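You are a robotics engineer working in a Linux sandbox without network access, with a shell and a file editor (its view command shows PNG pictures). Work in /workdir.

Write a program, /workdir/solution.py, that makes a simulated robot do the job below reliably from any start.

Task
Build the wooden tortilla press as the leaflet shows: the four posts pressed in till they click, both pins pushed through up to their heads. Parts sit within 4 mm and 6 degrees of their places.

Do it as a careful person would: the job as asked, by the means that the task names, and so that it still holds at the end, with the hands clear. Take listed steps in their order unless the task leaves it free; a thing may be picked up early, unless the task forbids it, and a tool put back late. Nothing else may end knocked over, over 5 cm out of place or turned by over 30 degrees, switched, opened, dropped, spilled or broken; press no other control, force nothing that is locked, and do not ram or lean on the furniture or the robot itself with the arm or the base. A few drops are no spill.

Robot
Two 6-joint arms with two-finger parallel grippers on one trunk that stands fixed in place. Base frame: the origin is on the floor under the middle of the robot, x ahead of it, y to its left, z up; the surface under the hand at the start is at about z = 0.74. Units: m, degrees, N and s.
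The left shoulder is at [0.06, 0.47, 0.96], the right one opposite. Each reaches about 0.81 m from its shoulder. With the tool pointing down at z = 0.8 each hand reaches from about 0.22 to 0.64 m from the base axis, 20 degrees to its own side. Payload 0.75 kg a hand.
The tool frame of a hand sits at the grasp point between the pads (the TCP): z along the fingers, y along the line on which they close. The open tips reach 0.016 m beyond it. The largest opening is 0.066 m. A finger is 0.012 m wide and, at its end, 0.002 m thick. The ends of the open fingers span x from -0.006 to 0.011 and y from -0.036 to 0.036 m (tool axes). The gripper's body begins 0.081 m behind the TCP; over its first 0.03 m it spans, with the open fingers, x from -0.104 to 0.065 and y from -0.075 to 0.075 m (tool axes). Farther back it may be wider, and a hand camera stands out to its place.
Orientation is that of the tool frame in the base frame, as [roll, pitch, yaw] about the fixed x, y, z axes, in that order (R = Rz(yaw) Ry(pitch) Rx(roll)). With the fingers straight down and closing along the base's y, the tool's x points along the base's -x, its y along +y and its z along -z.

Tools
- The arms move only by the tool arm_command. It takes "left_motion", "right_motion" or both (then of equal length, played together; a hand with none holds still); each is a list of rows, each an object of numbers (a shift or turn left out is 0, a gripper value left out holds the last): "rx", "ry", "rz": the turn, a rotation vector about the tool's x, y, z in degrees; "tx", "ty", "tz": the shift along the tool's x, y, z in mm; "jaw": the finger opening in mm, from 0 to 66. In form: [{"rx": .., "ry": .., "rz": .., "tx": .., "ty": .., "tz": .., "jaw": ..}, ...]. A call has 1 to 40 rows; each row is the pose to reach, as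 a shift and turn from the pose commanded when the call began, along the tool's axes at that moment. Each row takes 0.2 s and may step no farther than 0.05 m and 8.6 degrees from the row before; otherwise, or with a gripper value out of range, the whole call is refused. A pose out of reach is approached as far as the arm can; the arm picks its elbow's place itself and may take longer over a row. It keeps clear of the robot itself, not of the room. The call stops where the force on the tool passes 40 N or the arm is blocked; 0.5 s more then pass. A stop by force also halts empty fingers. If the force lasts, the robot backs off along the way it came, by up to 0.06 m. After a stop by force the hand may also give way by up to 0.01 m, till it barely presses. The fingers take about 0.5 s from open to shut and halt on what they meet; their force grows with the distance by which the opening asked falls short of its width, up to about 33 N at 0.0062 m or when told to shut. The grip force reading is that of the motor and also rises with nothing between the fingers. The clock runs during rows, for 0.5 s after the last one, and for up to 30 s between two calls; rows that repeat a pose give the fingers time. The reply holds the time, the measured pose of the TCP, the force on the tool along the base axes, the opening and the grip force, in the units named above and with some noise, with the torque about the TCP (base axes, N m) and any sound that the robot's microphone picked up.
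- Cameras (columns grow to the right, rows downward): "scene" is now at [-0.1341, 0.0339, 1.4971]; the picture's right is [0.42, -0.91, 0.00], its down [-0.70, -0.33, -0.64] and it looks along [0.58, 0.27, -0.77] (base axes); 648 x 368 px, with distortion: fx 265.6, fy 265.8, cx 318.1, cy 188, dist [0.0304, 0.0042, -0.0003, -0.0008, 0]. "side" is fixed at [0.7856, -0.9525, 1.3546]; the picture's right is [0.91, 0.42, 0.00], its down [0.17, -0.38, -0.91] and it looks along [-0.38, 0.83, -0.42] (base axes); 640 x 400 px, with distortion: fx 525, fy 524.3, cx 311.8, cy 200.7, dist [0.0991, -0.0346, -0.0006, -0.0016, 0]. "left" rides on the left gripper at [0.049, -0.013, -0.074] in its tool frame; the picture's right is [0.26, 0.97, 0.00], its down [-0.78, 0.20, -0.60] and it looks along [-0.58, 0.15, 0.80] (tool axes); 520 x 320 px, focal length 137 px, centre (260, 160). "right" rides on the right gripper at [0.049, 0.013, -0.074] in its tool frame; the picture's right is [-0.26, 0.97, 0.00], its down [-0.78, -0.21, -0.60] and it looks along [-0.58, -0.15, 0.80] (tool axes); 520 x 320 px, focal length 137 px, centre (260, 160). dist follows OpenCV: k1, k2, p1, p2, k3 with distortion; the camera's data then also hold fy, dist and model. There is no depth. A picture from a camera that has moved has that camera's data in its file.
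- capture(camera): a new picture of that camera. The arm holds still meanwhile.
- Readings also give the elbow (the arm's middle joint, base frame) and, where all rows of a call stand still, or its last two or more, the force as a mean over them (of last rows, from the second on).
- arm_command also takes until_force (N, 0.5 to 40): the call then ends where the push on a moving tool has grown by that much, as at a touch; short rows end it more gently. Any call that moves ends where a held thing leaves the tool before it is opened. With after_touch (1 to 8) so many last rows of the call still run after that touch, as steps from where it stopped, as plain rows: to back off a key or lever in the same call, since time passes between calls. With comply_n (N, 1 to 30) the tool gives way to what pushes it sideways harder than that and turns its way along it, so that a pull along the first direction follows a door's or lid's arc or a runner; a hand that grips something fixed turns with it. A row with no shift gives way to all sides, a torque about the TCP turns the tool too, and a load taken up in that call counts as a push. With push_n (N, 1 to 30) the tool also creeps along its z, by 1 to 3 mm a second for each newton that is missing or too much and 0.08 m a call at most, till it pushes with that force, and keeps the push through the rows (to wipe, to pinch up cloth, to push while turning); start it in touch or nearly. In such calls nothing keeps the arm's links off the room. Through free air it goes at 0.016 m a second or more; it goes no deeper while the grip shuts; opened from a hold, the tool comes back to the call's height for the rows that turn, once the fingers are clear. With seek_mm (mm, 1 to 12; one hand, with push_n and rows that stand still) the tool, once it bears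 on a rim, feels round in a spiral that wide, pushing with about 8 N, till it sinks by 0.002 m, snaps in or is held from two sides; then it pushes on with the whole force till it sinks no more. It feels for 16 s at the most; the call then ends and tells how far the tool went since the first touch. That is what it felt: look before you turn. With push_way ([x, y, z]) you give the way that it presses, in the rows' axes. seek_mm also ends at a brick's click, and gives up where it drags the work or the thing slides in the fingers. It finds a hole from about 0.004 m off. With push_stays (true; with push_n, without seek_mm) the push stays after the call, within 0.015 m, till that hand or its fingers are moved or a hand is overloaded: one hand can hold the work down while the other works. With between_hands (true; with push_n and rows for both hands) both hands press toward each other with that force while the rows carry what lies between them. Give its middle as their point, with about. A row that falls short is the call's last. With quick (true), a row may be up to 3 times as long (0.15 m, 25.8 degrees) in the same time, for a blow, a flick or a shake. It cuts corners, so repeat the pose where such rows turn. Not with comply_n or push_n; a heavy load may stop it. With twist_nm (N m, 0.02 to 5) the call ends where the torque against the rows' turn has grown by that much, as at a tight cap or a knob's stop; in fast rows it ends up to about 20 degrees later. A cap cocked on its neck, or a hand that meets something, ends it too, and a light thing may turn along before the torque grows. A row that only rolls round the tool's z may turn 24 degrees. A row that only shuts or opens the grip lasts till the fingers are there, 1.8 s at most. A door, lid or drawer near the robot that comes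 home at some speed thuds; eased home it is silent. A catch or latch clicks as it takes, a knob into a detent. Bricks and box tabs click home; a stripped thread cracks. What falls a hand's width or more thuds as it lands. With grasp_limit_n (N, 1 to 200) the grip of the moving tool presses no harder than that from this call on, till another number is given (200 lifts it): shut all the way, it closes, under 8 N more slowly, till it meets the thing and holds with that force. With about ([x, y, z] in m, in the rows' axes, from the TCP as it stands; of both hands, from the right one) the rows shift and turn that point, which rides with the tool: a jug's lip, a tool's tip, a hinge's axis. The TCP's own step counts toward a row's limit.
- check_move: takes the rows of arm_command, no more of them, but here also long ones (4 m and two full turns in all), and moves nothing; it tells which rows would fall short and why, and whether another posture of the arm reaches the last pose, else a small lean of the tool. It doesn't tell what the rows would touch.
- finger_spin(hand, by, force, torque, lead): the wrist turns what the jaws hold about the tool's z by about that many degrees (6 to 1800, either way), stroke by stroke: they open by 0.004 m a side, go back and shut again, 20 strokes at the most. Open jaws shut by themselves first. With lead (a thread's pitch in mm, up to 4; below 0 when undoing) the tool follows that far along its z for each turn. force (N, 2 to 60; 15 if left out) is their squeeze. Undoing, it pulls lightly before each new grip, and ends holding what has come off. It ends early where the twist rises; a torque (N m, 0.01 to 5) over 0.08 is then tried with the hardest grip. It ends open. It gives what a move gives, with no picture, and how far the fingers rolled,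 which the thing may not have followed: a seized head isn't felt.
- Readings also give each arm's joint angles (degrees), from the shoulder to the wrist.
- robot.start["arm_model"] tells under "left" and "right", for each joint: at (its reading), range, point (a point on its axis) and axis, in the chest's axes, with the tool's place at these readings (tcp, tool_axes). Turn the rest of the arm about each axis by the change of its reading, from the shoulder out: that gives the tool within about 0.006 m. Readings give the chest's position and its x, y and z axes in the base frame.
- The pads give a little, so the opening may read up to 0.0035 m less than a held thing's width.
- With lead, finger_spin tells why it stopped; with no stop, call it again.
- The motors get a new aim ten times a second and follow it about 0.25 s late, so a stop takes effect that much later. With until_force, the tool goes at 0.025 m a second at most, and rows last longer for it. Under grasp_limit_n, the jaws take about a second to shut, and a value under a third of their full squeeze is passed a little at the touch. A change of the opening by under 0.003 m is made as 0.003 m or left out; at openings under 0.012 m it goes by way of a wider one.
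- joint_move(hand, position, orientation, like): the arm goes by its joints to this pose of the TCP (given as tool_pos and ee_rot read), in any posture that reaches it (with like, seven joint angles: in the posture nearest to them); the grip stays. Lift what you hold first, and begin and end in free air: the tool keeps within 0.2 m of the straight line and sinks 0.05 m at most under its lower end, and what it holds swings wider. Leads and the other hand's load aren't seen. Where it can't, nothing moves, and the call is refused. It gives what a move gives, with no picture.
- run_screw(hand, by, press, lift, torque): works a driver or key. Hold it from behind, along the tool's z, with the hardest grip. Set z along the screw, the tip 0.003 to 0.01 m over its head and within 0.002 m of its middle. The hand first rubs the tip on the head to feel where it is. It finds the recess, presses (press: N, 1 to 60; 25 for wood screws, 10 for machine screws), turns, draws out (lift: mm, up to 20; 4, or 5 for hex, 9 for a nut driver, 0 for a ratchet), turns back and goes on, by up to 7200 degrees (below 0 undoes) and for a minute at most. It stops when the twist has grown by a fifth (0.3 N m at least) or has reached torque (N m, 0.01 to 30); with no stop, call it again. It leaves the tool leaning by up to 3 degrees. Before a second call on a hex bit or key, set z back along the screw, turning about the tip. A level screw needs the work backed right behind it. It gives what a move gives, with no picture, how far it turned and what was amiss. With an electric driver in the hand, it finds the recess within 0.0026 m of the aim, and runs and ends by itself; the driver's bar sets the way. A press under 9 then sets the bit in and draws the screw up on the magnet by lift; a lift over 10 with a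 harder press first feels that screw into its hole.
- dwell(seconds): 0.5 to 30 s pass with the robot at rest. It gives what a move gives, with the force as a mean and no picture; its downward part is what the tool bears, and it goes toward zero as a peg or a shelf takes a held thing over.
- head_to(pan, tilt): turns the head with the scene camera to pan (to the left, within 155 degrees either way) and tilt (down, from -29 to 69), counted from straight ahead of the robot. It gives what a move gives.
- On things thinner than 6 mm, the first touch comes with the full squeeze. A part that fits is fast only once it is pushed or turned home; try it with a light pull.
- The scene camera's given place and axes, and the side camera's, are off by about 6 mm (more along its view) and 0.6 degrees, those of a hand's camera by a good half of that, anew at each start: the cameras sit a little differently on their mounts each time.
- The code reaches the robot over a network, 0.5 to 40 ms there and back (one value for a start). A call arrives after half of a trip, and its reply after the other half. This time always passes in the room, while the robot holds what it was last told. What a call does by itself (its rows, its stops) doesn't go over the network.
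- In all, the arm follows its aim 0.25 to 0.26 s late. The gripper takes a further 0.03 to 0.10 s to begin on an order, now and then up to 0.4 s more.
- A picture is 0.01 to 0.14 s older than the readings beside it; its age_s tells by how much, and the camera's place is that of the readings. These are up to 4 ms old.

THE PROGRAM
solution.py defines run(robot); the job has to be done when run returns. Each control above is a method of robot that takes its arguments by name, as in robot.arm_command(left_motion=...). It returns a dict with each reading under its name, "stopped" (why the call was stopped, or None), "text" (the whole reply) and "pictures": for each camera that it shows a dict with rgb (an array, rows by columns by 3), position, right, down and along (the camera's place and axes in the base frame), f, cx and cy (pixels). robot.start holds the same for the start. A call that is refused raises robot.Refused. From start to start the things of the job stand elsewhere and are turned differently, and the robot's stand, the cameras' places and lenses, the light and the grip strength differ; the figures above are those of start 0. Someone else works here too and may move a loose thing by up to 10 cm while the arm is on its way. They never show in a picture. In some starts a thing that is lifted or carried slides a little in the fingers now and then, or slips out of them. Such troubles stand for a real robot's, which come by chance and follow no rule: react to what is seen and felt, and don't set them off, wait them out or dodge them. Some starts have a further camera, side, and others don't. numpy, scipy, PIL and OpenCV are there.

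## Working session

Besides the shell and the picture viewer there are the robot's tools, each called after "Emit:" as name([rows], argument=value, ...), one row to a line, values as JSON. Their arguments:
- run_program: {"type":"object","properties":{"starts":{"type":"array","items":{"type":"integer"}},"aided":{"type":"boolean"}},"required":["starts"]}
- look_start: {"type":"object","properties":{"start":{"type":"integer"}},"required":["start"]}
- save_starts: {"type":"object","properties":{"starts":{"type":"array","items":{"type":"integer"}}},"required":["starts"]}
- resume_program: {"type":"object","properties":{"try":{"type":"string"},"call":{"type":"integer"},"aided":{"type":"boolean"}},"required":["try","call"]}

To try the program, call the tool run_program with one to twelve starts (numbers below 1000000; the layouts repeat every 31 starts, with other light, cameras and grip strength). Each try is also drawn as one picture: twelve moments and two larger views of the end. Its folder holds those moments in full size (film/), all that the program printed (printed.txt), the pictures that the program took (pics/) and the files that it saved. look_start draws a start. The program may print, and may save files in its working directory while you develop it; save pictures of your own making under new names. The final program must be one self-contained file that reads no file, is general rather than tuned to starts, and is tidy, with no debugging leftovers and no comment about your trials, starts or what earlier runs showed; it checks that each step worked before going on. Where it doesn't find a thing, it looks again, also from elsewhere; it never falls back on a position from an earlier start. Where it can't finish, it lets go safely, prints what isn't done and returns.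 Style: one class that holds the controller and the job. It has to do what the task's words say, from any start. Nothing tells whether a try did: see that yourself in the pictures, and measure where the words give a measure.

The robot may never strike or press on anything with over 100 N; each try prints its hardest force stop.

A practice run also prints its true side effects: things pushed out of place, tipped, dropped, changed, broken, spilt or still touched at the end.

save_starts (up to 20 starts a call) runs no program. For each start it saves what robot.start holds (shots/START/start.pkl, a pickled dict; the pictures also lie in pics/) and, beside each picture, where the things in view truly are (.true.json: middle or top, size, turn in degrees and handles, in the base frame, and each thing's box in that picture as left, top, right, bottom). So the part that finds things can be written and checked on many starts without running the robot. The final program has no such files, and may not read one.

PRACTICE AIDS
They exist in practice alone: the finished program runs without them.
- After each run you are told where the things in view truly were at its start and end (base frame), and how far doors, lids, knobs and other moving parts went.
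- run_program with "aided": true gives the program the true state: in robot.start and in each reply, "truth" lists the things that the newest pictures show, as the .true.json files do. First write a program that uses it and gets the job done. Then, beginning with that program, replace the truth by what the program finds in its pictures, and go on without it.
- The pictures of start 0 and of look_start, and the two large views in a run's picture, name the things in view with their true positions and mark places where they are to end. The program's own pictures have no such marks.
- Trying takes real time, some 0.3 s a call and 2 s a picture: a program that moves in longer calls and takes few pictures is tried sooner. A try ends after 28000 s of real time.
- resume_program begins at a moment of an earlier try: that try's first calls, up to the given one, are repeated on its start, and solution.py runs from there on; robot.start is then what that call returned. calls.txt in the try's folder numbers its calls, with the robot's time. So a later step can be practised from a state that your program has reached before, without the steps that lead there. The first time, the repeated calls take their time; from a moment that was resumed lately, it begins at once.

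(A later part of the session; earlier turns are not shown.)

```bash
cd /workdir && cat src/d_sense.py src/e_find.py src/f_move.py
```

```text
# ---------------------------------------------------------------- the controller and the job

# An arm's errors: joint offsets, give per N m, a part that changes from posture to posture, the shoulder's shift.
OFFSETS, GIVE, LOCAL, STAND = slice(0, 6), slice(6, 12), slice(12, 18), slice(18, 21)
LOCAL_ERROR = np.array([0.05, 0.05, 0.07, 0.12, 0.12, 0.15])
ARM_ERROR = np.r_[[1.5, 1.5, 2, 3, 3, 3], [1e-4, 0.12, 0.25, 0.8, 0.8, 1e-4], LOCAL_ERROR, [4 * MM] * 3]
GOOD_SHARE = 0.45
DRAG_COST = 2.5
PARKED = {"left": np.array([30, -28, 95, 0, 85, 0.0]), "right": np.array([-10, -28, 95, 0, 85, 0.0])}
INVENTORY = ("leaflet", "base", "plate", "board", "tall post", "tall post", "short post", "short post", "block",
             "rest", "lever", "pin", "pin")


class Setback(Exception):
    """Something did not go as planned; the step is worth another try."""


class PressBuilder:
    def __init__(self, robot):
        self.robot = robot
        self.covariance = np.zeros((0, 0))
        self.bodies, self.things, self.arms, self.cameras = [], [], {}, {}
        for side in SHOULDERS:
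            self.arms[side] = Record(
                side=side, errors=np.zeros(len(ARM_ERROR)), states=self.add_states(np.diag(ARM_ERROR ** 2)),
                joints=None, aim=None, held=None, way=np.zeros(6), lag=np.array([0, -0.6, -0.3, 0, 0, 0.0]),
                play=np.array([0.3, 0.45, 0.35, 0.12, 0.15, 0.35]))
            self.cameras[side] = self.add_body(self.arms[side], hand_camera_mount(side), spread((2, 2, 4), 0.35))
        head = Record(parent=None, pose=np.eye(4), states=None)
        self.cameras["scene"] = self.add_body(head, np.eye(4), spread((6, 6, 11), 0.6))
        for kind in INVENTORY:
            self.things.append(self.add_body(None, np.eye(4), spread(1, 1), kind=kind, shape=SHAPES[kind], found=False,
                                             sure=False, seen=False, absent=False, missed=0, step=None))
        self.base = self.things[INVENTORY.index("base")]
        self.note(robot.start)

    # ------------------------------------------------------------ the estimate

    def add_states(self, covariance):
        first = len(self.covariance)
        self.covariance = block_diag(self.covariance, covariance)
        return np.arange(first, len(self.covariance))

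    def add_body(self, parent, pose, covariance, **more):
        self.bodies.append(Record(parent=parent, pose=pose, states=self.add_states(covariance), **more))
        return self.bodies[-1]

    def other(self, arm):
        return self.arms["left" if arm.side == "right" else "right"]

    def error_basis(self, arm, joints):
        """How the joints' true angles depend on the arm's errors."""
        torques = gravity_torques(chain(arm.side, joints), arm.held.shape.mass if arm.held else 0)
        return np.c_[np.eye(6), np.diag(torques), np.eye(6), np.zeros((6, 3))]

    def arm_frames(self, arm):
        frames = chain(arm.side, arm.joints + arm.basis @ arm.errors)
        return shift(arm.errors[STAND]) @ np.array(frames)

    def pose(self, body):
        """Where an arm's tool, a camera or a thing is in the room."""
        if body is None:
            return np.eye(4)
        return self.arm_frames(body)[-1] if hasattr(body, "joints") else self.pose(body.parent) @ body.pose

    def jacobian(self, body):
        """How the body's twist depends on the filter's states."""
        result = np.zeros((6, len(self.covariance)))
        if hasattr(body, "joints"):
            frames = self.arm_frames(body)
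            back = inverse(frames[-1])
            axes = np.array([adjoint(back @ joint)[:, 3:] @ axis for joint, axis in zip(frames, JOINT_AXES)])
            result[:, body.states] = np.radians(axes.T) @ body.basis
            result[:3, body.states[STAND]] = back[:3, :3]
        elif body is not None:
            result = adjoint(inverse(body.pose)) @ self.jacobian(body.parent)
            if body.states is not None:
                result[:, body.states] += np.eye(6)
        return result

    def relative(self, body, reference):
        """The body's pose as seen from the reference, and the jacobian of its twist."""
        pose = inverse(self.pose(reference)) @ self.pose(body)
        return pose, self.jacobian(body) - adjoint(inverse(pose)) @ self.jacobian(reference)

    def doubt(self, body, reference):
        jacobian = self.relative(body, reference)[1]
        return jacobian @ self.covariance @ jacobian.T

    def measure(self, body, reference, pose, information, slope, floor):
        """Takes in a measured pose of the body as seen from the reference."""
        soften = np.linalg.inv(np.eye(6) + information @ floor)
        information, slope = soften @ information, soften @ slope
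        done = np.zeros(len(self.covariance))
        for _ in range(3):
            present, jacobian = self.relative(body, reference)
            miss = to_twist(inverse(present) @ pose) + jacobian @ done
            cross = self.covariance @ jacobian.T
            gain = cross @ np.linalg.inv(np.eye(6) + information @ jacobian @ cross)
            change = gain @ (information @ miss + slope) - done
            done += change
            for arm in self.arms.values():
                arm.errors += change[arm.states]
            for each in self.bodies:
                each.pose = each.pose @ from_twist(change[each.states])
            if norm(jacobian @ change) < 0.01:
                break
        self.covariance -= gain @ information @ cross.T
        self.covariance = (self.covariance + self.covariance.T) / 2

    def loosen(self, body, covariance):
        self.covariance[np.ix_(body.states, body.states)] += covariance

    def put(self, body, parent, pose, covariance):
        """Forgets what was known of the body and sets it anew."""
        body.parent, body.pose = parent, pose
        self.covariance[body.states] = self.covariance[:, body.states] = 0
        self.loosen(body, covariance)

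    def attach(self, body, parent):
        """From now on the body moves with this parent."""
        pose, jacobian = self.relative(body, parent)
        cross = jacobian @ self.covariance
        self.covariance[body.states], self.covariance[:, body.states] = cross, cross.T
        self.covariance[np.ix_(body.states, body.states)] = cross @ jacobian.T
        body.parent, body.pose = parent, pose

    def note(self, reply):
        """Takes in the readings of a reply."""
        for side, arm in self.arms.items():
            tool = shift(reply[side + "_tool_pos"])
            tool[:3, :3] = Rotation.from_euler("xyz", reply[side + "_ee_rot"], degrees=True).as_matrix()
            sense = -1 if side == "left" else 1
            coarse = np.delete(reply[side + "_joint angles"], 2) * [sense, 1, 1, sense, 1, sense]
            joints = min(postures(side, tool), key=lambda each: np.abs(each - coarse).max())
            joints = joints if np.abs(joints - coarse).max() < 1 else coarse
            if arm.joints is not None and np.abs(joints - arm.joints).max() > 0.1:
                keep = 0.9 * np.exp(-np.abs(joints - arm.joints).max() / 20)
                local = arm.states[LOCAL]
                arm.errors[LOCAL] *= keep
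                self.covariance[local] *= keep
                self.covariance[:, local] *= keep
                self.covariance[local, local] += (1 - keep ** 2) * LOCAL_ERROR ** 2
            arm.joints, arm.basis = joints, self.error_basis(arm, joints)
            arm.opening, arm.force = reply[side + "_gripper_width"], np.array(reply[side + "_wrist_force"])
        return reply

    # ------------------------------------------------------------ looking

    def middle(self, thing):
        return apply(self.pose(thing), thing.shape.model.middle[None])[0]

    def known(self):
        return [thing for thing in self.things if thing.found]

    def robot_scene(self):
        scene = [(PLATFORM_MODEL, np.eye(4))]
        for arm in self.arms.values():
            frames = self.arm_frames(arm)
            fingers = [frames[-1] @ shift(0, way * arm.opening / 2, 0) for way in (1, -1)]
            scene += [(LIMB_MODEL, frames[1] @ turn(Y, ELBOW_SET)), (LIMB_MODEL, frames[3]), (BODY_MODEL, frames[-1]),
                      *zip(FINGERTIP_MODELS, fingers), *zip(KNUCKLE_MODELS, fingers)]
        return scene

    def scene(self, first):
        """All that may show in a picture, beginning with the given thing."""
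        things = [first] + [thing for thing in self.known() if thing is not first]
        return [shown(thing.shape, self.pose(thing)) for thing in things] + self.robot_scene()

    def photograph(self, name):
        picture = dict(self.robot.capture(camera=name)["pictures"][name], camera=self.cameras[name])
        if name not in self.arms:
            picture["camera"].parent.pose = stated_pose(picture)
        return picture

    def look(self, name, *focus):
        """Takes a picture and learns from it. Tells whether the things in focus were all seen in it."""
        return self.study(self.photograph(name), focus)

    def study(self, picture, focus=()):
        camera, robot = picture["camera"], self.robot_scene()
        things = self.known()
        scene = [shown(thing.shape, self.pose(thing)) for thing in things] + robot
        outlines = [outline(picture, self.pose(camera), scene, k) for k in range(len(things))]
        order = sorted(range(len(things)), key=lambda k: (things[k].missed > 0, -len(outlines[k].pixels)))
        standing = [k for k in order if not hasattr(things[k].parent, "joints") and len(outlines[k].pixels) >= 10]
        guess = self.guess_camera(picture, [(things[k], outlines[k]) for k in standing]) if standing else None
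        for thing in self.things:
            thing.seen = thing.absent = False
        for k in order:
            thing = things[k]
            if len(outlines[k].pixels) >= 10 or any(thing is each for each in focus):
                carried = hasattr(thing.parent, "joints")
                self.sight(picture, thing, any(thing is each for each in focus), None if carried else guess)
                guess = None if thing.seen and not carried and len(outlines[k].pixels) > 60 else guess
        return all(thing.seen for thing in focus)

    def guess_camera(self, picture, sighted):
        """Where a camera of doubtful pose is, judged by all that stands in its view; None if it is known well."""
        pose, doubt = self.pose(picture["camera"]), self.doubt(picture["camera"], sighted[0][0])
        edges = Record(pixels=np.vstack([each.pixels for _, each in sighted]),
                       normals=np.vstack([each.normals for _, each in sighted]),
                       sides=np.hstack([each.sides for _, each in sighted]),
                       jacobian=np.vstack([-each.jacobian @ adjoint(inverse(self.pose(thing)) @ pose)
                                           for thing, each in sighted]))
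        if np.median(norm(edges.jacobian @ root(doubt), axis=1)) < 2.5:
            return None
        return pose @ from_twist(search(picture, edges, doubt))

    def sight(self, picture, thing, in_focus, guess=None):
        """Fits one thing to the picture. A thing in focus is also sought farther off, for it may have moved."""
        camera, scene = picture["camera"], self.scene(thing)
        self.loosen(thing, spread(0.03, 0.02))
        pose, doubt = self.pose(camera), self.doubt(thing, camera)
        if guess is not None:
            lever = adjoint(inverse(scene[0][1]) @ guess)
            pose, doubt = guess, self.doubt(thing, None) + lever @ spread(3, 0.7) @ lever.T
        doubt = 2 * doubt + thing.shape.blur
        result = fit(picture, pose, scene, 0, doubt)
        if in_focus:
            freedom = self.freedom(thing)
            wider = fit(picture, pose, scene, 0, doubt + freedom)
            if wider and wider.share > GOOD_SHARE and (
                    not result or wider.share > result.share + 0.05 + 2 / wider.count):
                self.loosen(thing, freedom)
                result = wider
        if result and result.share > GOOD_SHARE + 2 / result.count:
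            self.measure(thing, camera, result.relative, result.information, result.slope, thing.shape.blur)
            thing.seen, thing.missed = True, 0
        elif result and result.count > 40 and result.share < 0.35:
            thing.absent, thing.missed = True, thing.missed + 1
        return result

    def freedom(self, thing, millimetres=7, degrees=8, otherwise=(0.3, 0.5)):
        """The covariance of a slide, between the fingers for a held thing and else level, and of what else it does."""
        if hasattr(thing.parent, "joints"):
            axes = inverse(thing.pose) @ shift(0, 0, 0.006) @ turn(X, 90)
        else:
            axes = inverse(self.pose(thing)) @ shift(self.middle(thing))
        slide = spread((millimetres, millimetres, otherwise[0]), (otherwise[1], otherwise[1], degrees))
        return adjoint(axes) @ slide @ adjoint(axes).T

    def calibrate_mount(self, picture, arm):
        """Finds how a hand's camera sits on its mount from the fingertips in its picture."""
        camera = picture["camera"]
        for model, way in zip(FINGERTIP_MODELS, (1, -1)):
            finger = Record(parent=arm, pose=shift(0, way * arm.opening / 2, 0), states=None)
            scene = [(model, self.pose(finger))] + [each for each in self.robot_scene() if each[0] is not model]
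            result = fit(picture, self.pose(camera), scene, 0, 2 * self.doubt(finger, camera))
            if result and result.share > 0.7:
                self.measure(finger, camera, result.relative, result.information, result.slope, spread(0.15, 0.7))


    # ------------------------------------------------------------ finding

    def level(self, thing):
        """A function that gives the height of what the thing would lie on at some places."""
        holders = [each for each in self.known() if each is not thing and each.kind in thing.shape.holders]

        def height(places):
            result = np.full(len(places), TABLE)
            for holder in holders:
                own, half = placed(self.pose(holder), holder.shape.blocks)[0]
                above = (np.abs((places[:, :2] - own[:2, 3]) @ own[:2, :2]) < half[:2]).all(1)
                result[above] = np.maximum(result[above], own[2, 3] + half[2] + 0.01 * (holder.kind == "rest"))
            return result

        return height

    def detect(self, picture, thing, near=None, radius=0.15):
        """Seeks the thing anew in a picture, anywhere on the table or near a point. Tells whether it was found."""
        shape, camera = thing.shape, self.pose(picture["camera"])
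        others = self.scene(thing)[1:]
        view = read_view(picture, camera, others)
        maps, blocks = evidence(view, shape.model), self.furniture(thing)

        def allowed(places, margin):
            inside = (np.abs(places[:, :2] - [0.52, 0.2]) < np.array([0.33, 0.67]) + margin).all(1)
            return inside if near is None else inside & (norm(places[:, :2] - near[:2], axis=1) < radius + margin)

        options, close = [], picture["camera"].parent in self.arms.values()
        for pose in suggest(view, shape, maps, self.level(thing), allowed, 8):
            self.put(thing, None, pose, np.zeros((6, 6)))
            doubt = self.freedom(thing, 2 + 30 * shape.model.radius, 5, (2, 8) if close and shape.mass < 0.2 else (1, 1))
            result = fit(picture, camera, [shown(shape, pose)] + others, 0, doubt + self.doubt(thing, picture["camera"]) / 4, 6)
            if result:
                pose = pose @ from_twist(result.twist)
                colour = exact_score(view, shown(shape, pose)[0], maps, pose)
                sunk = distances(apply(pose, shape.skin), blocks).min() < -0.012
                options.append(Record(pose=pose, result=result, doubt=doubt, colour=colour, sunk=sunk,
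                                      score=colour * result.share))
        self.options = options
        options = [each for each in options if not each.sunk and each.colour > 20 and each.result.share > GOOD_SHARE]
        thing.found = bool(options)
        if options:
            best = max(options, key=lambda each: each.score)
            self.put(thing, None, best.pose, best.doubt)
            thing.missed = 0
            self.sight(picture, thing, False)
        return thing.found
    # ------------------------------------------------------------ moving

    def joints_for(self, arm, tool, bend=None):
        """The joint readings at which the tool is truly at the pose, with the wrist bent as now unless told."""
        joints = postures(arm.side, shift(-arm.errors[STAND]) @ tool)
        joints = joints[int(arm.joints[4] + arm.errors[4] < 0) if bend is None else bend]
        if np.isnan(joints).any():
            raise Setback("a pose is out of reach")
        joints = joints - self.error_basis(arm, joints) @ arm.errors
        if (joints < JOINT_RANGE[0]).any() or (joints > JOINT_RANGE[1]).any():
            raise Setback("a pose is beyond a joint's range")
        return joints

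    def command(self, arm, aims, jaw=None, **options):
        """One call with a row for each of the commanded joint angles."""
        steps = inverse(chain(arm.side, arm.aim)[-1]) @ chain(arm.side, np.array(aims))[-1]
        rows = [dict(zip(("tx", "ty", "tz", "rx", "ry", "rz"), map(float, [*twist[:3] / MM, *np.degrees(twist[3:])])))
                for twist in map(to_twist, steps)]
        if jaw is not None:
            rows[0]["jaw"] = float(np.clip(jaw / MM, 0, 66))
        reply = self.note(self.robot.arm_command(**{arm.side + "_motion": rows}, **options))
        arm.aim = aims[-1]
        if reply["stopped"]:
            arm.aim, arm.way = arm.joints + arm.lag, np.zeros(6)
            raise Setback(reply["stopped"])
        return reply

    def play(self, arm, aims, pace=1.0, jaw=None):
        """Moves the aim along a path of joint angles, starting and ending gently."""
        aims = np.vstack([arm.aim, aims])
        aims = np.vstack([np.linspace(a, b, int(np.abs(b - a).max() / 2) + 2)[:-1] for a, b in zip(aims, aims[1:])]
                         + [aims[-1]])
        tools = chain(arm.side, aims)[-1]
        turns = Rotation.from_matrix((inverse(tools[:-1]) @ tools[1:])[:, :3, :3]).magnitude()
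        effort = np.max([norm(np.diff(tools[:, :3, 3], axis=0), axis=1) / 0.04, np.degrees(turns) / 7.5,
                         np.abs(np.diff(aims, axis=0)).max(1) / 9], 0)
        effort = np.r_[0, np.cumsum(effort + 1e-9)] / pace
        count = int(np.ceil(effort[-1])) + (effort[-1] > 0.5)
        marks = np.cumsum(np.r_[0.5, np.ones(max(count - 2, 0)), 0.5][:count])
        rows = np.array([np.interp(marks / marks[-1] * effort[-1], effort, each) for each in aims.T]).T
        rows[:, 2] = np.maximum(rows[:, 2], ELBOW_SET + 4)
        rows = np.clip(rows, JOINT_RANGE[0] + 0.2, JOINT_RANGE[1] - 0.2)
        for first in range(0, count, 22):
            reply = self.command(arm, rows[first:first + 22], jaw)
        return reply

    def bearing(self, arm, joints, push):
        """By how much the aim has to lead the soft joints to bear the load in the hand and to push with it."""
        frames = chain(arm.side, joints)
        if not arm.held:
            return joint_torques(frames, apply(frames[-1], TIP[None])[0], push) / STIFFNESS
        shape = arm.held.shape
        centre, lead = apply(frames[-1] @ arm.held.pose, np.array([shape.centre, shape.lead]))
        return (joint_torques(frames, centre, 9.81 * shape.mass * Z) + joint_torques(frames, lead, push)) / STIFFNESS

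    def follow(self, arm, path, pace=1.0, jaw=None, push=None):
        """Moves along a path of joint readings, in free air or in touch and pushing with a force. The aim leads each
        joint by its sag and its friction; in free air both are learnt from how far the joint fell short."""
        aims, before, force = [], arm.joints, np.zeros(3) if push is None else push
        for joints in path:
            moves = np.abs(joints - before) > 0.04
            way = np.where(moves, np.sign(joints - before), arm.way)
            if np.abs(joints - before).max() < 8 and (way != arm.way).any() and not force.any():
                aims.append(before + arm.lag + arm.play * way + self.bearing(arm, before, force))
            pushing = self.bearing(arm, joints, force) - self.bearing(arm, joints, 0 * force)
            arm.way = np.where(np.abs(pushing) > 0.4 * arm.play, np.sign(pushing), way)
            aims.append(joints + arm.lag + arm.play * arm.way + self.bearing(arm, joints, force))
            before = np.where(moves, joints, before)
        far = np.abs(path[-1] - arm.joints).max() > 15
        reply = self.play(arm, aims, pace, jaw)
        if push is None:
            short = np.clip(path[-1] - arm.joints, -1.5, 1.5)
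            arm.lag = arm.lag + (0.6 if far else 0.35) * short
            arm.play = np.clip(arm.play + (0.04 if far else 0.12) * short * arm.way, 0.05, 1.0)
        return reply

    def line(self, arm, tool):
        """The joint readings along the straight line from where the tool is to the pose."""
        start = self.pose(arm)
        twist = to_twist(inverse(start) @ tool)
        count = int(max(norm(twist[:3]) / 0.015, np.degrees(norm(twist[3:])) / 4)) + 1
        path = np.array([self.joints_for(arm, start @ from_twist(twist * (i + 1) / count)) for i in range(count)])
        if np.abs(np.diff(np.vstack([arm.joints, path]), axis=0)).max() > 40:
            raise Setback("a joint would have to swing round")
        return path

    def glide(self, arm, tool, pace=0.5, **options):
        return self.follow(arm, self.line(arm, tool), pace, **options)

    def settle(self, arm, tool, tolerance=1.0 * MM, point=TIP, tries=4):
        """Brings the tool to the pose till the given point of it is within the tolerance."""
        for _ in range(tries):
            miss = inverse(tool) @ self.pose(arm)
            if norm(apply(miss, point[None]) - point) < tolerance and norm(to_twist(miss)[3:]) < tolerance / 0.07:
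                return True
            self.glide(arm, tool)
        return False

    def relax(self, arm):
        """Takes all push out of the arm where it stands."""
        arm.way = np.zeros(6)
        self.follow(arm, [arm.joints], 0.5, push=np.zeros(3))

    def set_jaw(self, arm, opening):
        return self.command(arm, [arm.aim], opening)

    def swing(self, arm, joints):
        """Goes by the joints, which also makes the commanded pose known exactly."""
        tool, sense = chain(arm.side, joints)[-1], -1 if arm.side == "left" else 1
        reply = self.note(self.robot.joint_move(
            hand=arm.side, position=tool[:3, 3].tolist(),
            orientation=Rotation.from_matrix(tool[:3, :3]).as_euler("xyz", degrees=True).tolist(),
            like=np.insert(joints * [sense, 1, 1, sense, 1, sense], 2, 0).tolist()))
        arm.aim, arm.way = joints, np.zeros(6)
        if reply["stopped"]:
            arm.aim = arm.joints + arm.lag
            raise Setback(reply["stopped"])

    def obstacles(self, arm, *without):
        """The boxes that this arm has to keep clear of."""
        other = self.other(arm)
        frames = self.arm_frames(other)
        blocks = self.furniture(arm.held, *without) + placed(frames[-1], gripper_blocks(other.opening))
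        return blocks + placed(frames[3], LIMB_BLOCKS) + placed(frames[1] @ turn(Y, ELBOW_SET), LIMB_BLOCKS)

    def furniture(self, *without):
        return PLATFORM_BLOCKS + [block for thing in self.known() if not any(thing is each for each in without)
                                  for block in placed(self.pose(thing), thing.shape.blocks)]

    def path_room(self, arm, path, opening):
        """The clearance of the hand and its load at close steps along a path of joint readings."""
        steps = np.vstack([np.linspace(a, b, int(np.abs(b - a).max() / 1.5) + 2) for a, b in zip(path, path[1:])])
        frames = chain(arm.side, steps + arm.basis @ arm.errors)
        own = gripper_skin(opening)
        if arm.held:
            own = np.vstack([own, apply(arm.held.pose, arm.held.shape.skin)])
        points = np.hstack([apply(frames[-1], own), apply(frames[3], skin(LIMB_BLOCKS, 0.08))]) + arm.errors[STAND]
        room = np.minimum(distances(points, self.obstacles(arm), 0.04), points[..., 2] - TABLE).min(1)
        return room, apply(frames[-1], own)

    def raised(self, arm, joints, height):
        """The same posture with the hand higher, and nearer the shoulder if it has to be."""
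        tool = chain(arm.side, joints)[-1]
        inward = unit((SHOULDERS[arm.side] - tool[:3, 3]) * [1, 1, 0])
        for back in (0, 0.03, 0.08):
            result = postures(arm.side, shift(height * Z + back * inward) @ tool)[int(joints[4] < 0)]
            if np.abs(result - joints).max() < 50 and (result > JOINT_RANGE[0]).all() and (result < JOINT_RANGE[1]).all():
                return result
        return joints - [0, height / 0.008, 0, 0, 0, 0]

    def travel(self, arm, tool, bend, jaw=None):
        self.travel_to(arm, self.joints_for(arm, tool, bend), jaw)

    def travel_to(self, arm, goal, jaw=None):
        """Goes to a posture on the lowest path that is clear."""
        opening = arm.opening if jaw is None else max(jaw, arm.opening)
        ends = self.path_room(arm, [arm.joints, goal], opening)[0][[0, -1]]
        best, best_room = None, -np.inf
        for height, tuck in ((0, 0), (0.03, 0), (0.06, 0), (0.1, 0), (0.15, 0), (0.06, 1), (0.12, 1), (0.22, 0)):
            path = [arm.joints, self.raised(arm, arm.joints, height), self.raised(arm, goal, height), goal]
            if tuck:
                path[2:2] = [np.r_[each[0], 0, 75, each[3:]] for each in path[1:3]]
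            room, points = self.path_room(arm, path, opening)
            run = np.r_[0, np.cumsum(norm(np.diff(points, axis=0), axis=2).max(1))]
            needed = np.minimum(0.022, np.minimum(ends[0] + 0.15 * run, ends[1] + 0.15 * (run[-1] - run)) - 0.003)
            if (room - needed).min() > best_room:
                best, best_room = path, (room - needed).min()
            if best_room >= 0:
                break
        if best_room < -0.012:
            raise Setback("no clear path")
        self.follow(arm, best[1:], 0.6 if arm.held and arm.held.shape.mass > 0.2 else 1.0, jaw)

    def park(self, arm):
        """Takes the hand aside, out of the other's way and out of the head's view."""
        if np.abs(arm.joints - PARKED[arm.side]).max() > 5:
            self.travel_to(arm, PARKED[arm.side])
```

```bash
cd /workdir && cat src/g_plan.py src/h_hands.py src/hh_drag.py src/i_fit.py
```

```text
    # ------------------------------------------------------------ planning

    def reach(self, arm, tools):
        """For runs of tool poses, the last axis but two: the strain of the worst pose and the wrist's bend."""
        joints = postures(arm.side, shift(-arm.errors[STAND]) @ tools) - arm.basis @ arm.errors
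        cost = strain(joints).max(-2)
        cost[~(np.ptp(joints, axis=-3).max(-1) < 70)] = np.inf
        return cost.min(-1), cost.argmin(-1)

    @staticmethod
    def room(tools, openings, blocks, table=True):
        """The least clearance of the gripper over runs of tool poses, each run with its own opening."""
        if not len(tools):
            return np.zeros(0)
        points = apply(tools, gripper_skin(openings)[:, None])
        gaps = distances(points, blocks, 0.02)
        if table:
            gaps = np.minimum(gaps, 4 * (points[..., 2] - TABLE))
        return (gaps - SKIN_MARGIN).min((1, 2))

    def rate(self, arm, tools, cost, widths, blocks, checked, margins, most=400):
        """Adds to the cost of runs of tool poses what reach and clearance cost, and picks the jaws' margins."""
        strains, bends = self.reach(arm, tools)
        cost = cost + strains
        index = np.argsort(cost)[:min(np.isfinite(cost).sum(), 4 * most)]
        heights = apply(tools[index], gripper_skin(widths[index])[:, None, ::5])[..., 2].min((1, 2))
        index = index[heights > TABLE][:most]
        total, openings = np.full(len(cost), np.inf), widths.copy()
        for margin in margins:
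            wide = np.minimum(widths[index] + 2 * margin, WIDEST)
            gap = self.room(tools[index, checked], wide, blocks)
            trial = cost[index] + np.where(gap > 1.2 * MM, 5 * np.clip(1 - gap / margins[0], 0, 1) ** 2, np.inf)
            better = trial < total[index]
            total[index[better]], openings[index[better]] = trial[better], wide[better]
            index = index[gap < margin - 1.5 * MM]
        return Record(cost=total, bend=bends, opening=openings)

    def plan_pick(self, part, onward, pose=None, most=400):
        """The best arm and grip for taking the part from where it lies, given what each grip costs further on."""
        shape, pose = part.shape, self.pose(part) if pose is None else pose
        tools = pose @ shape.grips
        runs = np.stack([tools @ shift(0, 0, -0.05), tools @ shift(0, 0, -0.02), tools, shift(0, 0, 0.04) @ tools], 1)
        tilt = angle_between(tools[:, :3, 2], -Z)
        blocks, options = self.furniture(part) + placed(pose, shape.blocks), []
        for side, arm in self.arms.items():
            cost = np.where(tilt < 72, onward[side] + (tilt / 50) ** 2, np.inf)
            ways = self.rate(arm, runs, cost, shape.widths, blocks, slice(0, 3), (8 * MM, 5 * MM, 3 * MM), most)
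            i = ways.cost.argmin()
            options.append(Record(cost=ways.cost[i], arm=arm, grip=shape.grips[i], width=shape.widths[i],
                                  bend=ways.bend[i], opening=ways.opening[i]))
        return min(options, key=lambda option: option.cost)

    def host(self, step):
        return next(thing for thing in self.things if thing.kind == step.host)

    def place_ways(self, arm, step, part, grips, widths):
        """What each grip costs for bringing the part to its place."""
        host = self.pose(self.host(step))
        goal, back = host @ step.entered, host[:3, :3] @ -step.way
        tools = goal @ grips
        runs = np.stack([shift(back * step.hover) @ tools, shift(back * step.hover / 2) @ tools, tools,
                         tools @ shift(0, 0, -0.04)], 1)
        tilt = angle_between(tools[:, :3, 2], -Z)
        lead = apply(inverse(grips), part.shape.lead[None])[:, 0]
        bearing = np.degrees(np.arctan2(lead[:, 0] - 0.0487, lead[:, 2] + 0.0742))
        hidden = np.clip((bearing - 5) / 12, 0, 1) + np.clip((-27 - bearing) / 8, 0, 1)
        cost = np.where(tilt < 65, (tilt / step.tilt) ** 2 + step.sight * hidden + 8 * norm(lead, axis=1), np.inf)
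        blocks = self.furniture(part) + placed(goal, part.shape.blocks)
        ways = self.rate(arm, runs, cost, widths, blocks, slice(2, 4), (5 * MM,))
        index = np.flatnonzero(np.isfinite(ways.cost))
        ways.cost[index[self.room(runs[index, :2], widths[index], self.furniture(part)) < 2 * MM]] = np.inf
        return ways

    def place_costs(self, arm, step, part):
        """For each of the shape's grips, the least cost of placing the part in any of its like poses."""
        shape = part.shape
        cost = self.place_ways(arm, step, part, shape.grips, shape.widths).cost.reshape(len(shape.symmetries), -1)
        return np.tile(cost.min(0), len(cost)) + shape.weakness

    def onward(self, step, part):
        """For each arm, what it costs to go on from each grip to the part's place, with two handovers at most."""
        shape, table = part.shape, handover_table(part.shape)
        cost = {side: self.place_costs(arm, step, part) for side, arm in self.arms.items()}
        for _ in range(2):
            handed = {side: np.tile((table + cost[self.other(arm).side]).min(1), len(shape.symmetries))
                      for side, arm in self.arms.items()}
            cost = {side: np.minimum(cost[side], handed[side] + shape.weakness + 0.5) for side in cost}
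        return cost

    def meeting(self, part, giver, given, taken):
        """The best pose in the air for handing the part over between two grips."""
        taker = self.other(giver)
        wrists = [apply(grip, -HAND * Z[None])[0] - part.shape.centre for grip in (given, taken)]
        across = unit(wrists[0] - wrists[1]) * (1 if giver.side == "left" else -1)
        up = wrists[0] + wrists[1] + 1e-3 * given[:3, 0]
        level = inverse(frame(across, unit(up - across * (up @ across)), part.shape.centre))
        x, y, z, yaw, pitch, roll = np.array(np.meshgrid(
            (0.36, 0.43), (-0.08, 0.0, 0.08), (0.85, 0.89, 0.95), (-45, -20, 0, 20, 45), (-75, -50, -25, 0, 25, 50),
            (-20, 0, 20))).reshape(6, -1)
        poses = shift(np.c_[x, y, z]) @ turn(Z, yaw) @ turn(Y, pitch) @ turn(X, roll) @ level
        runs = [(poses @ grip)[:, None] @ shift(np.outer([0, -0.06], Z)) for grip in (given, taken)]
        (cost, bends), (more, more_bends) = self.reach(giver, runs[0]), self.reach(taker, runs[1])
        cost = cost + more + 12 * (z - 0.85) + (yaw / 60) ** 2 + (roll / 40) ** 2
        index = np.argsort(cost)[:min(np.isfinite(cost).sum(), 150)]
        blocks = self.furniture(part)
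        points = np.hstack([apply(run[index, k], gripper_skin(0.05)[::2]) for run in runs for k in (0, 1)]
                           + [apply(poses[index], part.shape.skin)])
        index = index[np.minimum(distances(points, blocks), points[..., 2] - TABLE - 0.02).min(1, initial=1) > 0.02]
        if len(index):
            return Record(pose=poses[index[0]], cost=cost[index[0]], bends=(bends[index[0]], more_bends[index[0]]))
        return None

    def plan_handover(self, arm, part, onward):
        """The best grip for the other hand and where the hands meet for it."""
        shape, grip = part.shape, inverse(part.pose)
        handover_table(shape)
        cost = handovers(shape, grip, arm.width) + onward[self.other(arm).side]
        best = Record(cost=np.inf)
        for i in np.argsort(cost)[:12]:
            meeting = self.meeting(part, arm, grip, shape.grips[i]) if cost[i] < best.cost else None
            if meeting and cost[i] + meeting.cost / 2 < best.cost:
                best = Record(cost=cost[i] + meeting.cost / 2, grip=shape.grips[i], width=shape.widths[i],
                              meeting=meeting)
        return best

    # ------------------------------------------------------------ taking and handing over

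    def inspect(self, arm, point, distance=0.15, roll=None):
        """Brings the hand's camera to where it sees the point well."""
        tilt, lean, spin = np.array(np.meshgrid((0, 20, 40, 55), np.arange(0, 360, 30), np.arange(0, 360, 30))).reshape(3, -1)
        tools = (shift(point) @ turn(Z, lean) @ turn(Y, tilt) @ turn(Z, spin - lean) @ turn(X, 180)
                 @ shift(0, 0, -distance))
        cost, bends = self.reach(arm, tools[:, None])
        joints = postures(arm.side, tools)[np.arange(len(tools)), bends]
        cost = cost + (tilt / 45) ** 2 + np.nan_to_num(np.abs(joints - arm.joints).max(1)) / 150
        if roll is not None:
            cost = cost + np.nan_to_num((joints[:, 5] - roll) / 40) ** 2
        index = np.argsort(cost)[:min(np.isfinite(cost).sum(), 40)]
        index = index[self.room(tools[index, None], np.full(len(index), 0.066), self.furniture(arm.held)) > 0.009]
        if not len(index):
            return False
        self.travel(arm, tools[index[0]], bends[index[0]])
        return True

    def grip_pose(self, part, hold, back=0.0):
        return self.pose(part) @ hold.grip @ shift(0, 0, -back)

    def watch(self, arm, *things):
        if not self.look(arm.side, *things):
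            raise Setback(" and ".join(thing.kind for thing in things if not thing.seen) + " not where expected")

    def check(self, arm, *things):
        """Like watch, for things that may be hidden."""
        self.look(arm.side, *things)
        if any(thing.absent for thing in things):
            raise Setback(" and ".join(thing.kind for thing in things if thing.absent) + " not where expected")

    def close_on(self, arm, part, hold):
        """Shuts the fingers on the part, which then lies square and midway between them."""
        self.set_jaw(arm, 0)
        if not -5 * MM < arm.opening - hold.width < 2.5 * MM:
            self.set_jaw(arm, hold.width + 0.016)
            raise Setback(f"the grip on the {part.kind} is {arm.opening / MM:.0f} mm wide")
        miss = to_twist(inverse(hold.grip) @ self.relative(arm, part)[0]) * [1, 0, 1, 0, 1, 0]
        arm.held, arm.width = part, hold.width
        self.put(part, arm, inverse(hold.grip @ from_twist(miss)), np.zeros((6, 6)))
        self.loosen(part, self.freedom(part, 1.5, 2.5))

    def let_go(self, arm, parent):
        """Leaves the held part where it is and draws the hand back."""
        part, arm.held = arm.held, None
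        self.relax(arm)
        self.attach(part, parent)
        self.set_jaw(arm, arm.width + 0.01)
        self.glide(arm, self.pose(arm) @ shift(0, 0, -0.04), 0.3)

    def take(self, arm, part, hold):
        self.travel(arm, self.grip_pose(part, hold, 0.05), hold.bend, hold.opening)
        self.watch(arm, part)
        self.settle(arm, self.grip_pose(part, hold, 0.025), 3 * MM)
        self.watch(arm, part)
        blocks = self.furniture()
        gap = self.room(np.array([[self.grip_pose(part, hold, back) for back in (0, 0.02)]]), np.array([hold.opening]), blocks)[0]
        if gap < 0.5 * MM:
            raise Setback(f"no room to grip the {part.kind}")
        tolerance = np.clip(gap / 3, 0.8 * MM, 1.5 * MM)
        self.settle(arm, self.grip_pose(part, hold, 0.02), tolerance)
        self.glide(arm, self.grip_pose(part, hold, 0.003), 0.25)
        self.settle(arm, self.grip_pose(part, hold), 1.5 * MM, tries=2)
        self.close_on(arm, part, hold)

    def pick(self, arm, part, hold):
        self.take(arm, part, hold)
        self.glide(arm, shift(0, 0, 0.04) @ self.pose(arm), 0.3)
        self.watch(arm, part)

    def hand_over(self, giver, part, hold):
        taker, meeting = self.other(giver), hold.meeting
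        self.travel(giver, meeting.pose @ inverse(part.pose), meeting.bends[0])
        self.watch(giver, part)
        self.travel(taker, self.grip_pose(part, hold, 0.06), meeting.bends[1], hold.width + 0.016)
        self.look(taker.side, part)
        self.settle(taker, self.grip_pose(part, hold, 0.03), 2 * MM)
        self.look(taker.side, part)
        self.glide(taker, self.grip_pose(part, hold, 0.003), 0.25)
        self.settle(taker, self.grip_pose(part, hold), 1.2 * MM, tries=3)
        self.close_on(taker, part, hold)
        giver.held = None
        self.set_jaw(giver, giver.width + 0.016)
        self.glide(giver, self.pose(giver) @ shift(0, 0, -0.06), 0.4)
        self.look(giver.side, part)
        self.look(taker.side, part)

    def fetch(self, step, part):
        """Gets the part into a hand that can place it. Gives that arm."""
        for _ in range(5):
            chain_of_holds = self.plan(step, part)
            if chain_of_holds is None:
                raise Setback(f"no way to handle the {part.kind}")
            _, arm, holds = chain_of_holds
            if arm.held is not part:
                self.stand_by(self.other(arm))
                self.pick(arm, part, holds[0])
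            elif len(holds) > 1:
                self.stand_by(self.other(arm))
                self.hand_over(arm, part, holds[1])
            else:
                self.stand_by(self.other(arm))
                return arm
        raise Setback(f"the {part.kind} keeps shifting in the fingers")

    def stand_by(self, arm):
        """Takes an idle hand to its own side."""
        if abs(self.pose(arm)[1, 3]) < 0.3:
            self.travel_to(arm, np.array([-10 if arm.side == "left" else 10, -5, 95, 0, 80, 0.0]))

    # ------------------------------------------------------------ dragging

    def hooks(self, part):
        """Tool poses that set a corner of the shut fingertips into the hole of a post that lies flat."""
        pose = self.pose(part)
        if part.shape.hole is None or abs(pose[2, 1]) < 0.9:
            return np.zeros((0, 4, 4)), np.zeros(0)
        yaw, roll, pitch = np.array(np.meshgrid(np.arange(0, 360, 20), (-20, 0, 20), (-50, -38, -26, 26, 38, 50))).reshape(3, -1)
        turns = turn(Z, yaw) @ turn(X, roll) @ turn(Y, pitch) @ turn(X, 180)
        mouth = apply(pose, part.shape.hole * Z[None])[0] + (POST_HALF - 1.5) * MM * Z
        corners = TIP - 5 * MM * np.outer(np.sign(turns[:, 2, 0]), X)
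        return shift(mouth) @ turns @ shift(-corners), (roll / 25) ** 2 + ((np.abs(pitch) - 38) / 20) ** 2

    def clutches(self, part):
        """Tool poses that take the part between the open fingers, however askew."""
        shape, pose = part.shape, self.pose(part)
        index = np.flatnonzero((angle_between((pose @ shape.grips)[:, :3, 2], -Z) < 60) & (shape.widths < 0.04))
        index = index[np.argsort(shape.weakness[index])][::len(index) // 300 + 1]
        yaw, roll = np.array(np.meshgrid((-30, -15, 0, 15, 30), (-24, -12, 0, 12, 24))).reshape(2, -1)
        skews = shift(TIP - 5 * MM * Z) @ turn(Z, yaw) @ turn(X, roll) @ shift(5 * MM * Z - TIP)
        cost = 1 + shape.weakness[index, None] + (yaw / 22) ** 2 + (roll / 15) ** 2
        return ((pose @ shape.grips[index])[:, None] @ skews).reshape(-1, 4, 4), cost.ravel()

    def drag_holds(self, part):
        """For each arm, the best hooks and clutches that it can take where the part lies."""
        holds = []
        for (tools, cost), opening, blocks in ((self.hooks(part), 0.0, self.furniture(part)),
                                               (self.clutches(part), WIDEST, self.furniture())):
            for arm in self.arms.values() if len(tools) else ():
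                runs, widths = tools[:, None] @ shift(np.outer([0, -0.02, -0.04], Z)), np.full(len(tools), opening - 0.008)
                ways = self.rate(arm, runs, cost, widths, blocks, slice(0, 3), (4 * MM,))
                index = np.argsort(ways.cost)[:min(np.isfinite(ways.cost).sum(), 120)]
                if len(index):
                    holds.append(Record(arm=arm, tools=tools[index], cost=ways.cost[index], opening=opening))
        return holds

    def best_drag_hold(self, part, holds, stride):
        best, blocks = Record(cost=np.inf), self.furniture(part)
        for hold in holds:
            runs = shift(np.outer(np.linspace(0, 1, 5), stride)) @ hold.tools[:, None]
            runs = np.hstack([runs, runs[:, -1:] @ shift(0, 0, -0.04)])
            ways = self.rate(hold.arm, runs, hold.cost, np.full(len(runs), hold.opening - 0.008), blocks, slice(1, 6),
                             (4 * MM,), 40)
            i = ways.cost.argmin()
            if ways.cost[i] < best.cost:
                best = Record(cost=ways.cost[i], arm=hold.arm, tool=hold.tools[i], opening=hold.opening, bend=ways.bend[i])
        return best

    def drag_routes(self, part):
        """Where one or two straight drags take the part: the cost, the first drag and both together."""
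        cell, size = 5 * MM, 64
        points, top = apply(self.pose(part), part.shape.skin), self.middle(part)
        light = [thing for thing in self.known() if thing.parent is None and 0 < thing.shape.mass < 0.034]
        grid = np.stack(np.meshgrid(*[np.arange(-size, size + 1) * cell] * 2, [0], indexing="ij"), -1)[:, :, 0]
        hard, soft = (distances(points + grid[:, :, None], self.furniture(part, *without), 0.012).min(2)
                      for without in (light, ()))
        far = np.min([norm((grid + top - shoulder)[..., :2], axis=2) for shoulder in SHOULDERS.values()], 0)
        toll = 8 + 30 * (1 - hard / 0.012) + 120 * (soft < min(0, soft[size, size]) - MM) + 600 * np.maximum(far - 0.68, 0)
        toll[(hard < min(hard[size, size], 3 * MM) - MM) | (far > 0.735) | (grid[..., 0] < min(0.25 - top[0], 0))] = np.inf
        toll[[0, -1]] = toll[:, [0, -1]] = np.inf
        strides = turn(Z, np.arange(0, 360, 7.5))[:, None, :3, 0] * cell * np.arange(1, 41)[:, None]

        def onward(starts, rays):
            cells = np.clip(np.rint((starts[:, None, None] + rays) / cell).astype(int) + size, 0, 2 * size)
            return (np.cumsum(toll[cells[..., 0], cells[..., 1]], 2) * cell)[:, :, 3::4].reshape(len(starts), -1)

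        firsts, cost = strides[:, 3::4].reshape(-1, 3), onward(np.zeros((1, 3)), strides)[0]
        firsts, cost = firsts[np.isfinite(cost)], cost[np.isfinite(cost)]
        if not len(cost):
            return []
        seconds = np.vstack([np.zeros(3), strides[::2, 3::4].reshape(-1, 3)])
        cost = cost[:, None] + np.c_[np.zeros(len(cost)), onward(firsts, strides[::2]) + 1]
        i, j = np.unravel_index(np.argsort(cost, axis=None)[:np.isfinite(cost).sum()], cost.shape)
        ends = firsts[i] + seconds[j]
        kept = np.sort(np.unique(np.rint(ends / 0.025), axis=0, return_index=True)[1])
        return [Record(cost=cost[i[k], j[k]], first=firsts[i[k]], whole=ends[k]) for k in kept]

    def plan_drag(self, part, onward, limit):
        """The drag after which the part is handled best, if both together cost less than the limit."""
        least, best, tried = min(cost.min() for cost in onward.values()) + DRAG_COST + 1, None, {}
        holds = self.drag_holds(part) if least < limit else []
        for route in self.drag_routes(part)[:200] if holds else ():
            if route.cost + least > limit:
                break
            key = tuple(route.first)
            route.hold = tried[key] = tried.get(key) or self.best_drag_hold(part, holds, route.first)
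            route.cost += route.hold.cost / 3
            if route.cost + least < limit:
                route.cost += DRAG_COST + self.plan_pick(part, onward, shift(route.whole) @ self.pose(part), 120).cost
                best, limit = (route, route.cost) if route.cost < limit else (best, limit)
        return best

    def drag(self, part, route):
        """Slides the part over the table, by its hole or between the fingers."""
        hold = route.hold
        arm, way, force = hold.arm, unit(route.first), 0 if hold.opening else 3.5
        hold.grip = inverse(self.pose(part)) @ hold.tool
        self.stand_by(self.other(arm))
        self.travel(arm, self.grip_pose(part, hold, 0.04), hold.bend, WIDEST)
        self.watch(arm, part)
        self.glide(arm, self.grip_pose(part, hold, 0.02), jaw=hold.opening)
        self.settle(arm, self.grip_pose(part, hold, 0.012), 1.2 * MM)
        self.glide(arm, self.grip_pose(part, hold), 0.2)
        start, part.sure = self.pose(arm), False
        try:
            self.glide(arm, start, 0.3, jaw=0, push=-force * Z)
            for friction in (0.3, 0.6):
                self.glide(arm, shift(route.first) @ start, 0.2, push=force * (friction * way - Z))
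                if (self.pose(arm) - start)[:3, 3] @ way > norm(route.first) - 8 * MM:
                    break
        finally:
            part.pose = shift((self.pose(arm) - start)[:3, 3] * [1, 1, 0]) @ part.pose
            self.loosen(part, self.freedom(part, 5, 15))
        self.relax(arm)
        self.set_jaw(arm, hold.opening)
        self.glide(arm, self.pose(arm) @ shift(0, 0, -0.04), 0.3)

    # ------------------------------------------------------------ fitting

    def target(self, job, back, aside=np.zeros(3)):
        """The tool's pose at which the held part is so far back from its place, and so far aside."""
        step = job.step
        return (self.pose(self.host(step)) @ shift(aside - step.way * back) @ step.place @ job.like
                @ inverse(job.part.pose))

    def offset(self, step, part):
        """Where the part's lead is from its place, in the host's axes."""
        lead = part.shape.lead[None]
        return (apply(self.relative(part, self.host(step))[0], lead) - apply(step.place, lead))[0]

    def remaining(self, job):
        return -self.offset(job.step, job.part) @ job.step.way

    def advance(self, job, back, force=0.0, aside=np.zeros(3), straight=True):
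        """Moves the held part on its way in touch, with a push on top."""
        push = self.pose(self.host(job.step))[:3, :3] @ job.step.way * force
        path = self.line(job.arm, self.target(job, back, aside))
        return self.follow(job.arm, path if straight else path[-1:], 0.2 if straight else 0.4, push=push)

    def approach(self, arm, step, part):
        """Carries the part before its place. The plate hides the base, so it first stops beside it."""
        likes = part.shape.symmetries
        ways = self.place_ways(arm, step, part, likes @ inverse(part.pose), np.full(len(likes), arm.width))
        job, bend = Record(arm=arm, step=step, part=part, like=likes[ways.cost.argmin()]), ways.bend[ways.cost.argmin()]
        if step.kind == "plate":
            stops = np.array([self.target(job, step.hover, Y * side) for side in (-0.1, 0.1)])
            self.travel(arm, min(stops, key=lambda stop: self.reach(arm, stop[None, None])[0][0]), bend)
            self.watch(arm, self.base, part)
        self.travel(arm, self.target(job, step.short + step.hover), bend)
        self.check(arm, self.host(step), part)
        return job

    def enter(self, job):
        """Feeds the part's lead past the rim. Where it lands on the rim it is drawn back, and tried a little aside."""
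        arm, step, part = job.arm, job.step, job.part
        rim, across = step.short + step.rim, np.cross(step.way, X)
        for u, v in ((0, 0), (0, 0), (0, 0), (0, 1), (0, -1), (1, 0), (-1, 0)):
            lead, aside = apply(part.pose, part.shape.lead[None])[0], (u * X + v * across) * 1.3 * MM
            self.settle(arm, self.target(job, rim + 8 * MM, aside), 2.5 * MM, lead)
            self.check(arm, self.host(step), part)
            self.settle(arm, self.target(job, rim + 4 * MM, aside), 1.1 * MM, lead)
            self.advance(job, rim - 6 * MM, 0, aside)
            if rim - 4 * MM < self.remaining(job) < rim - 1 * MM or step.kind == "pin":
                self.advance(job, rim - 9 * MM, 2, aside)
            if self.remaining(job) < rim - 3.5 * MM:
                self.look(arm.side, self.host(step), part)
                if self.remaining(job) < rim - 3 * MM:
                    return
            self.advance(job, rim + 8 * MM, 0, aside)
        raise Setback(f"the {step.name} does not go in")

    def drive(self, job, back, forces, click=False):
        """Pushes the part on, harder and harder, till it clicks or is as far as asked."""
        for n, force in enumerate(forces):
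            reply = self.advance(job, back, force, straight=n == 0)
            if "snap" in reply["text"] or (not click and self.remaining(job) < back + 1.2 * MM):
                return True
        return False

    def push_pin_home(self, step, pin):
        """Takes the entered pin by its head and pushes it through."""
        shape, tools = pin.shape, self.pose(pin) @ pin.shape.grips
        ahead = self.pose(self.base)[:3, :3] @ -self.offset(step, pin)
        runs = np.stack([tools @ shift(0, 0, -0.05), tools, shift(ahead / 2) @ tools, shift(ahead) @ tools], 1)
        cost = np.where(shape.widths > 0.015, shape.weakness + (angle_between(tools[:, :3, 2], -Z) / 40) ** 2, np.inf)
        options = [(self.rate(arm, runs, cost, shape.widths, self.furniture(pin), slice(0, 4), (6 * MM, 4 * MM)), arm)
                   for arm in self.arms.values()]
        ways, arm = min(options, key=lambda option: option[0].cost.min())
        i = ways.cost.argmin()
        if not np.isfinite(ways.cost[i]):
            raise Setback("no hand gets at the pin's head")
        self.stand_by(self.other(arm))
        self.take(arm, pin, Record(grip=shape.grips[i], width=shape.widths[i], bend=ways.bend[i], opening=ways.opening[i]))
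        roll = inverse(step.place) @ self.relative(pin, self.base)[0]
        job = Record(arm=arm, step=step, part=pin, like=turn(Y, np.degrees(np.arctan2(roll[0, 2], roll[0, 0]))))
        self.drive(job, -1 * MM, (0, 2, 4, 7, 10, 14))
        self.look(arm.side, self.base, pin)
        self.let_go(arm, self.base)
        return arm

    def fit_part(self, step, part):
        arm = self.fetch(step, part)
        job = self.approach(arm, step, part)
        if step.kind == "plate":
            self.settle(arm, self.target(job, 0.06), 2 * MM)
        self.enter(job)
        if step.kind.endswith("post"):
            clicked = self.drive(job, 0, (3, 9, 14, 19, 24, 29), click=True)
        elif step.kind == "pin":
            self.drive(job, step.short, (0, 2, 4, 7, 10))
        else:
            self.drive(job, 0, (3, 6, 12, 18))
        self.look(arm.side, self.host(step), part)
        self.let_go(arm, self.host(step))
        self.loosen(part, spread(1, 2))
        if step.kind.endswith("post") and clicked:
            self.put(part, self.base, step.place, spread(0.2, 0.2))
        self.look(arm.side, self.host(step), part)
        if step.kind == "pin":
            arm = self.push_pin_home(step, part)
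            self.look(arm.side, self.base, part)
        part.done = True
```

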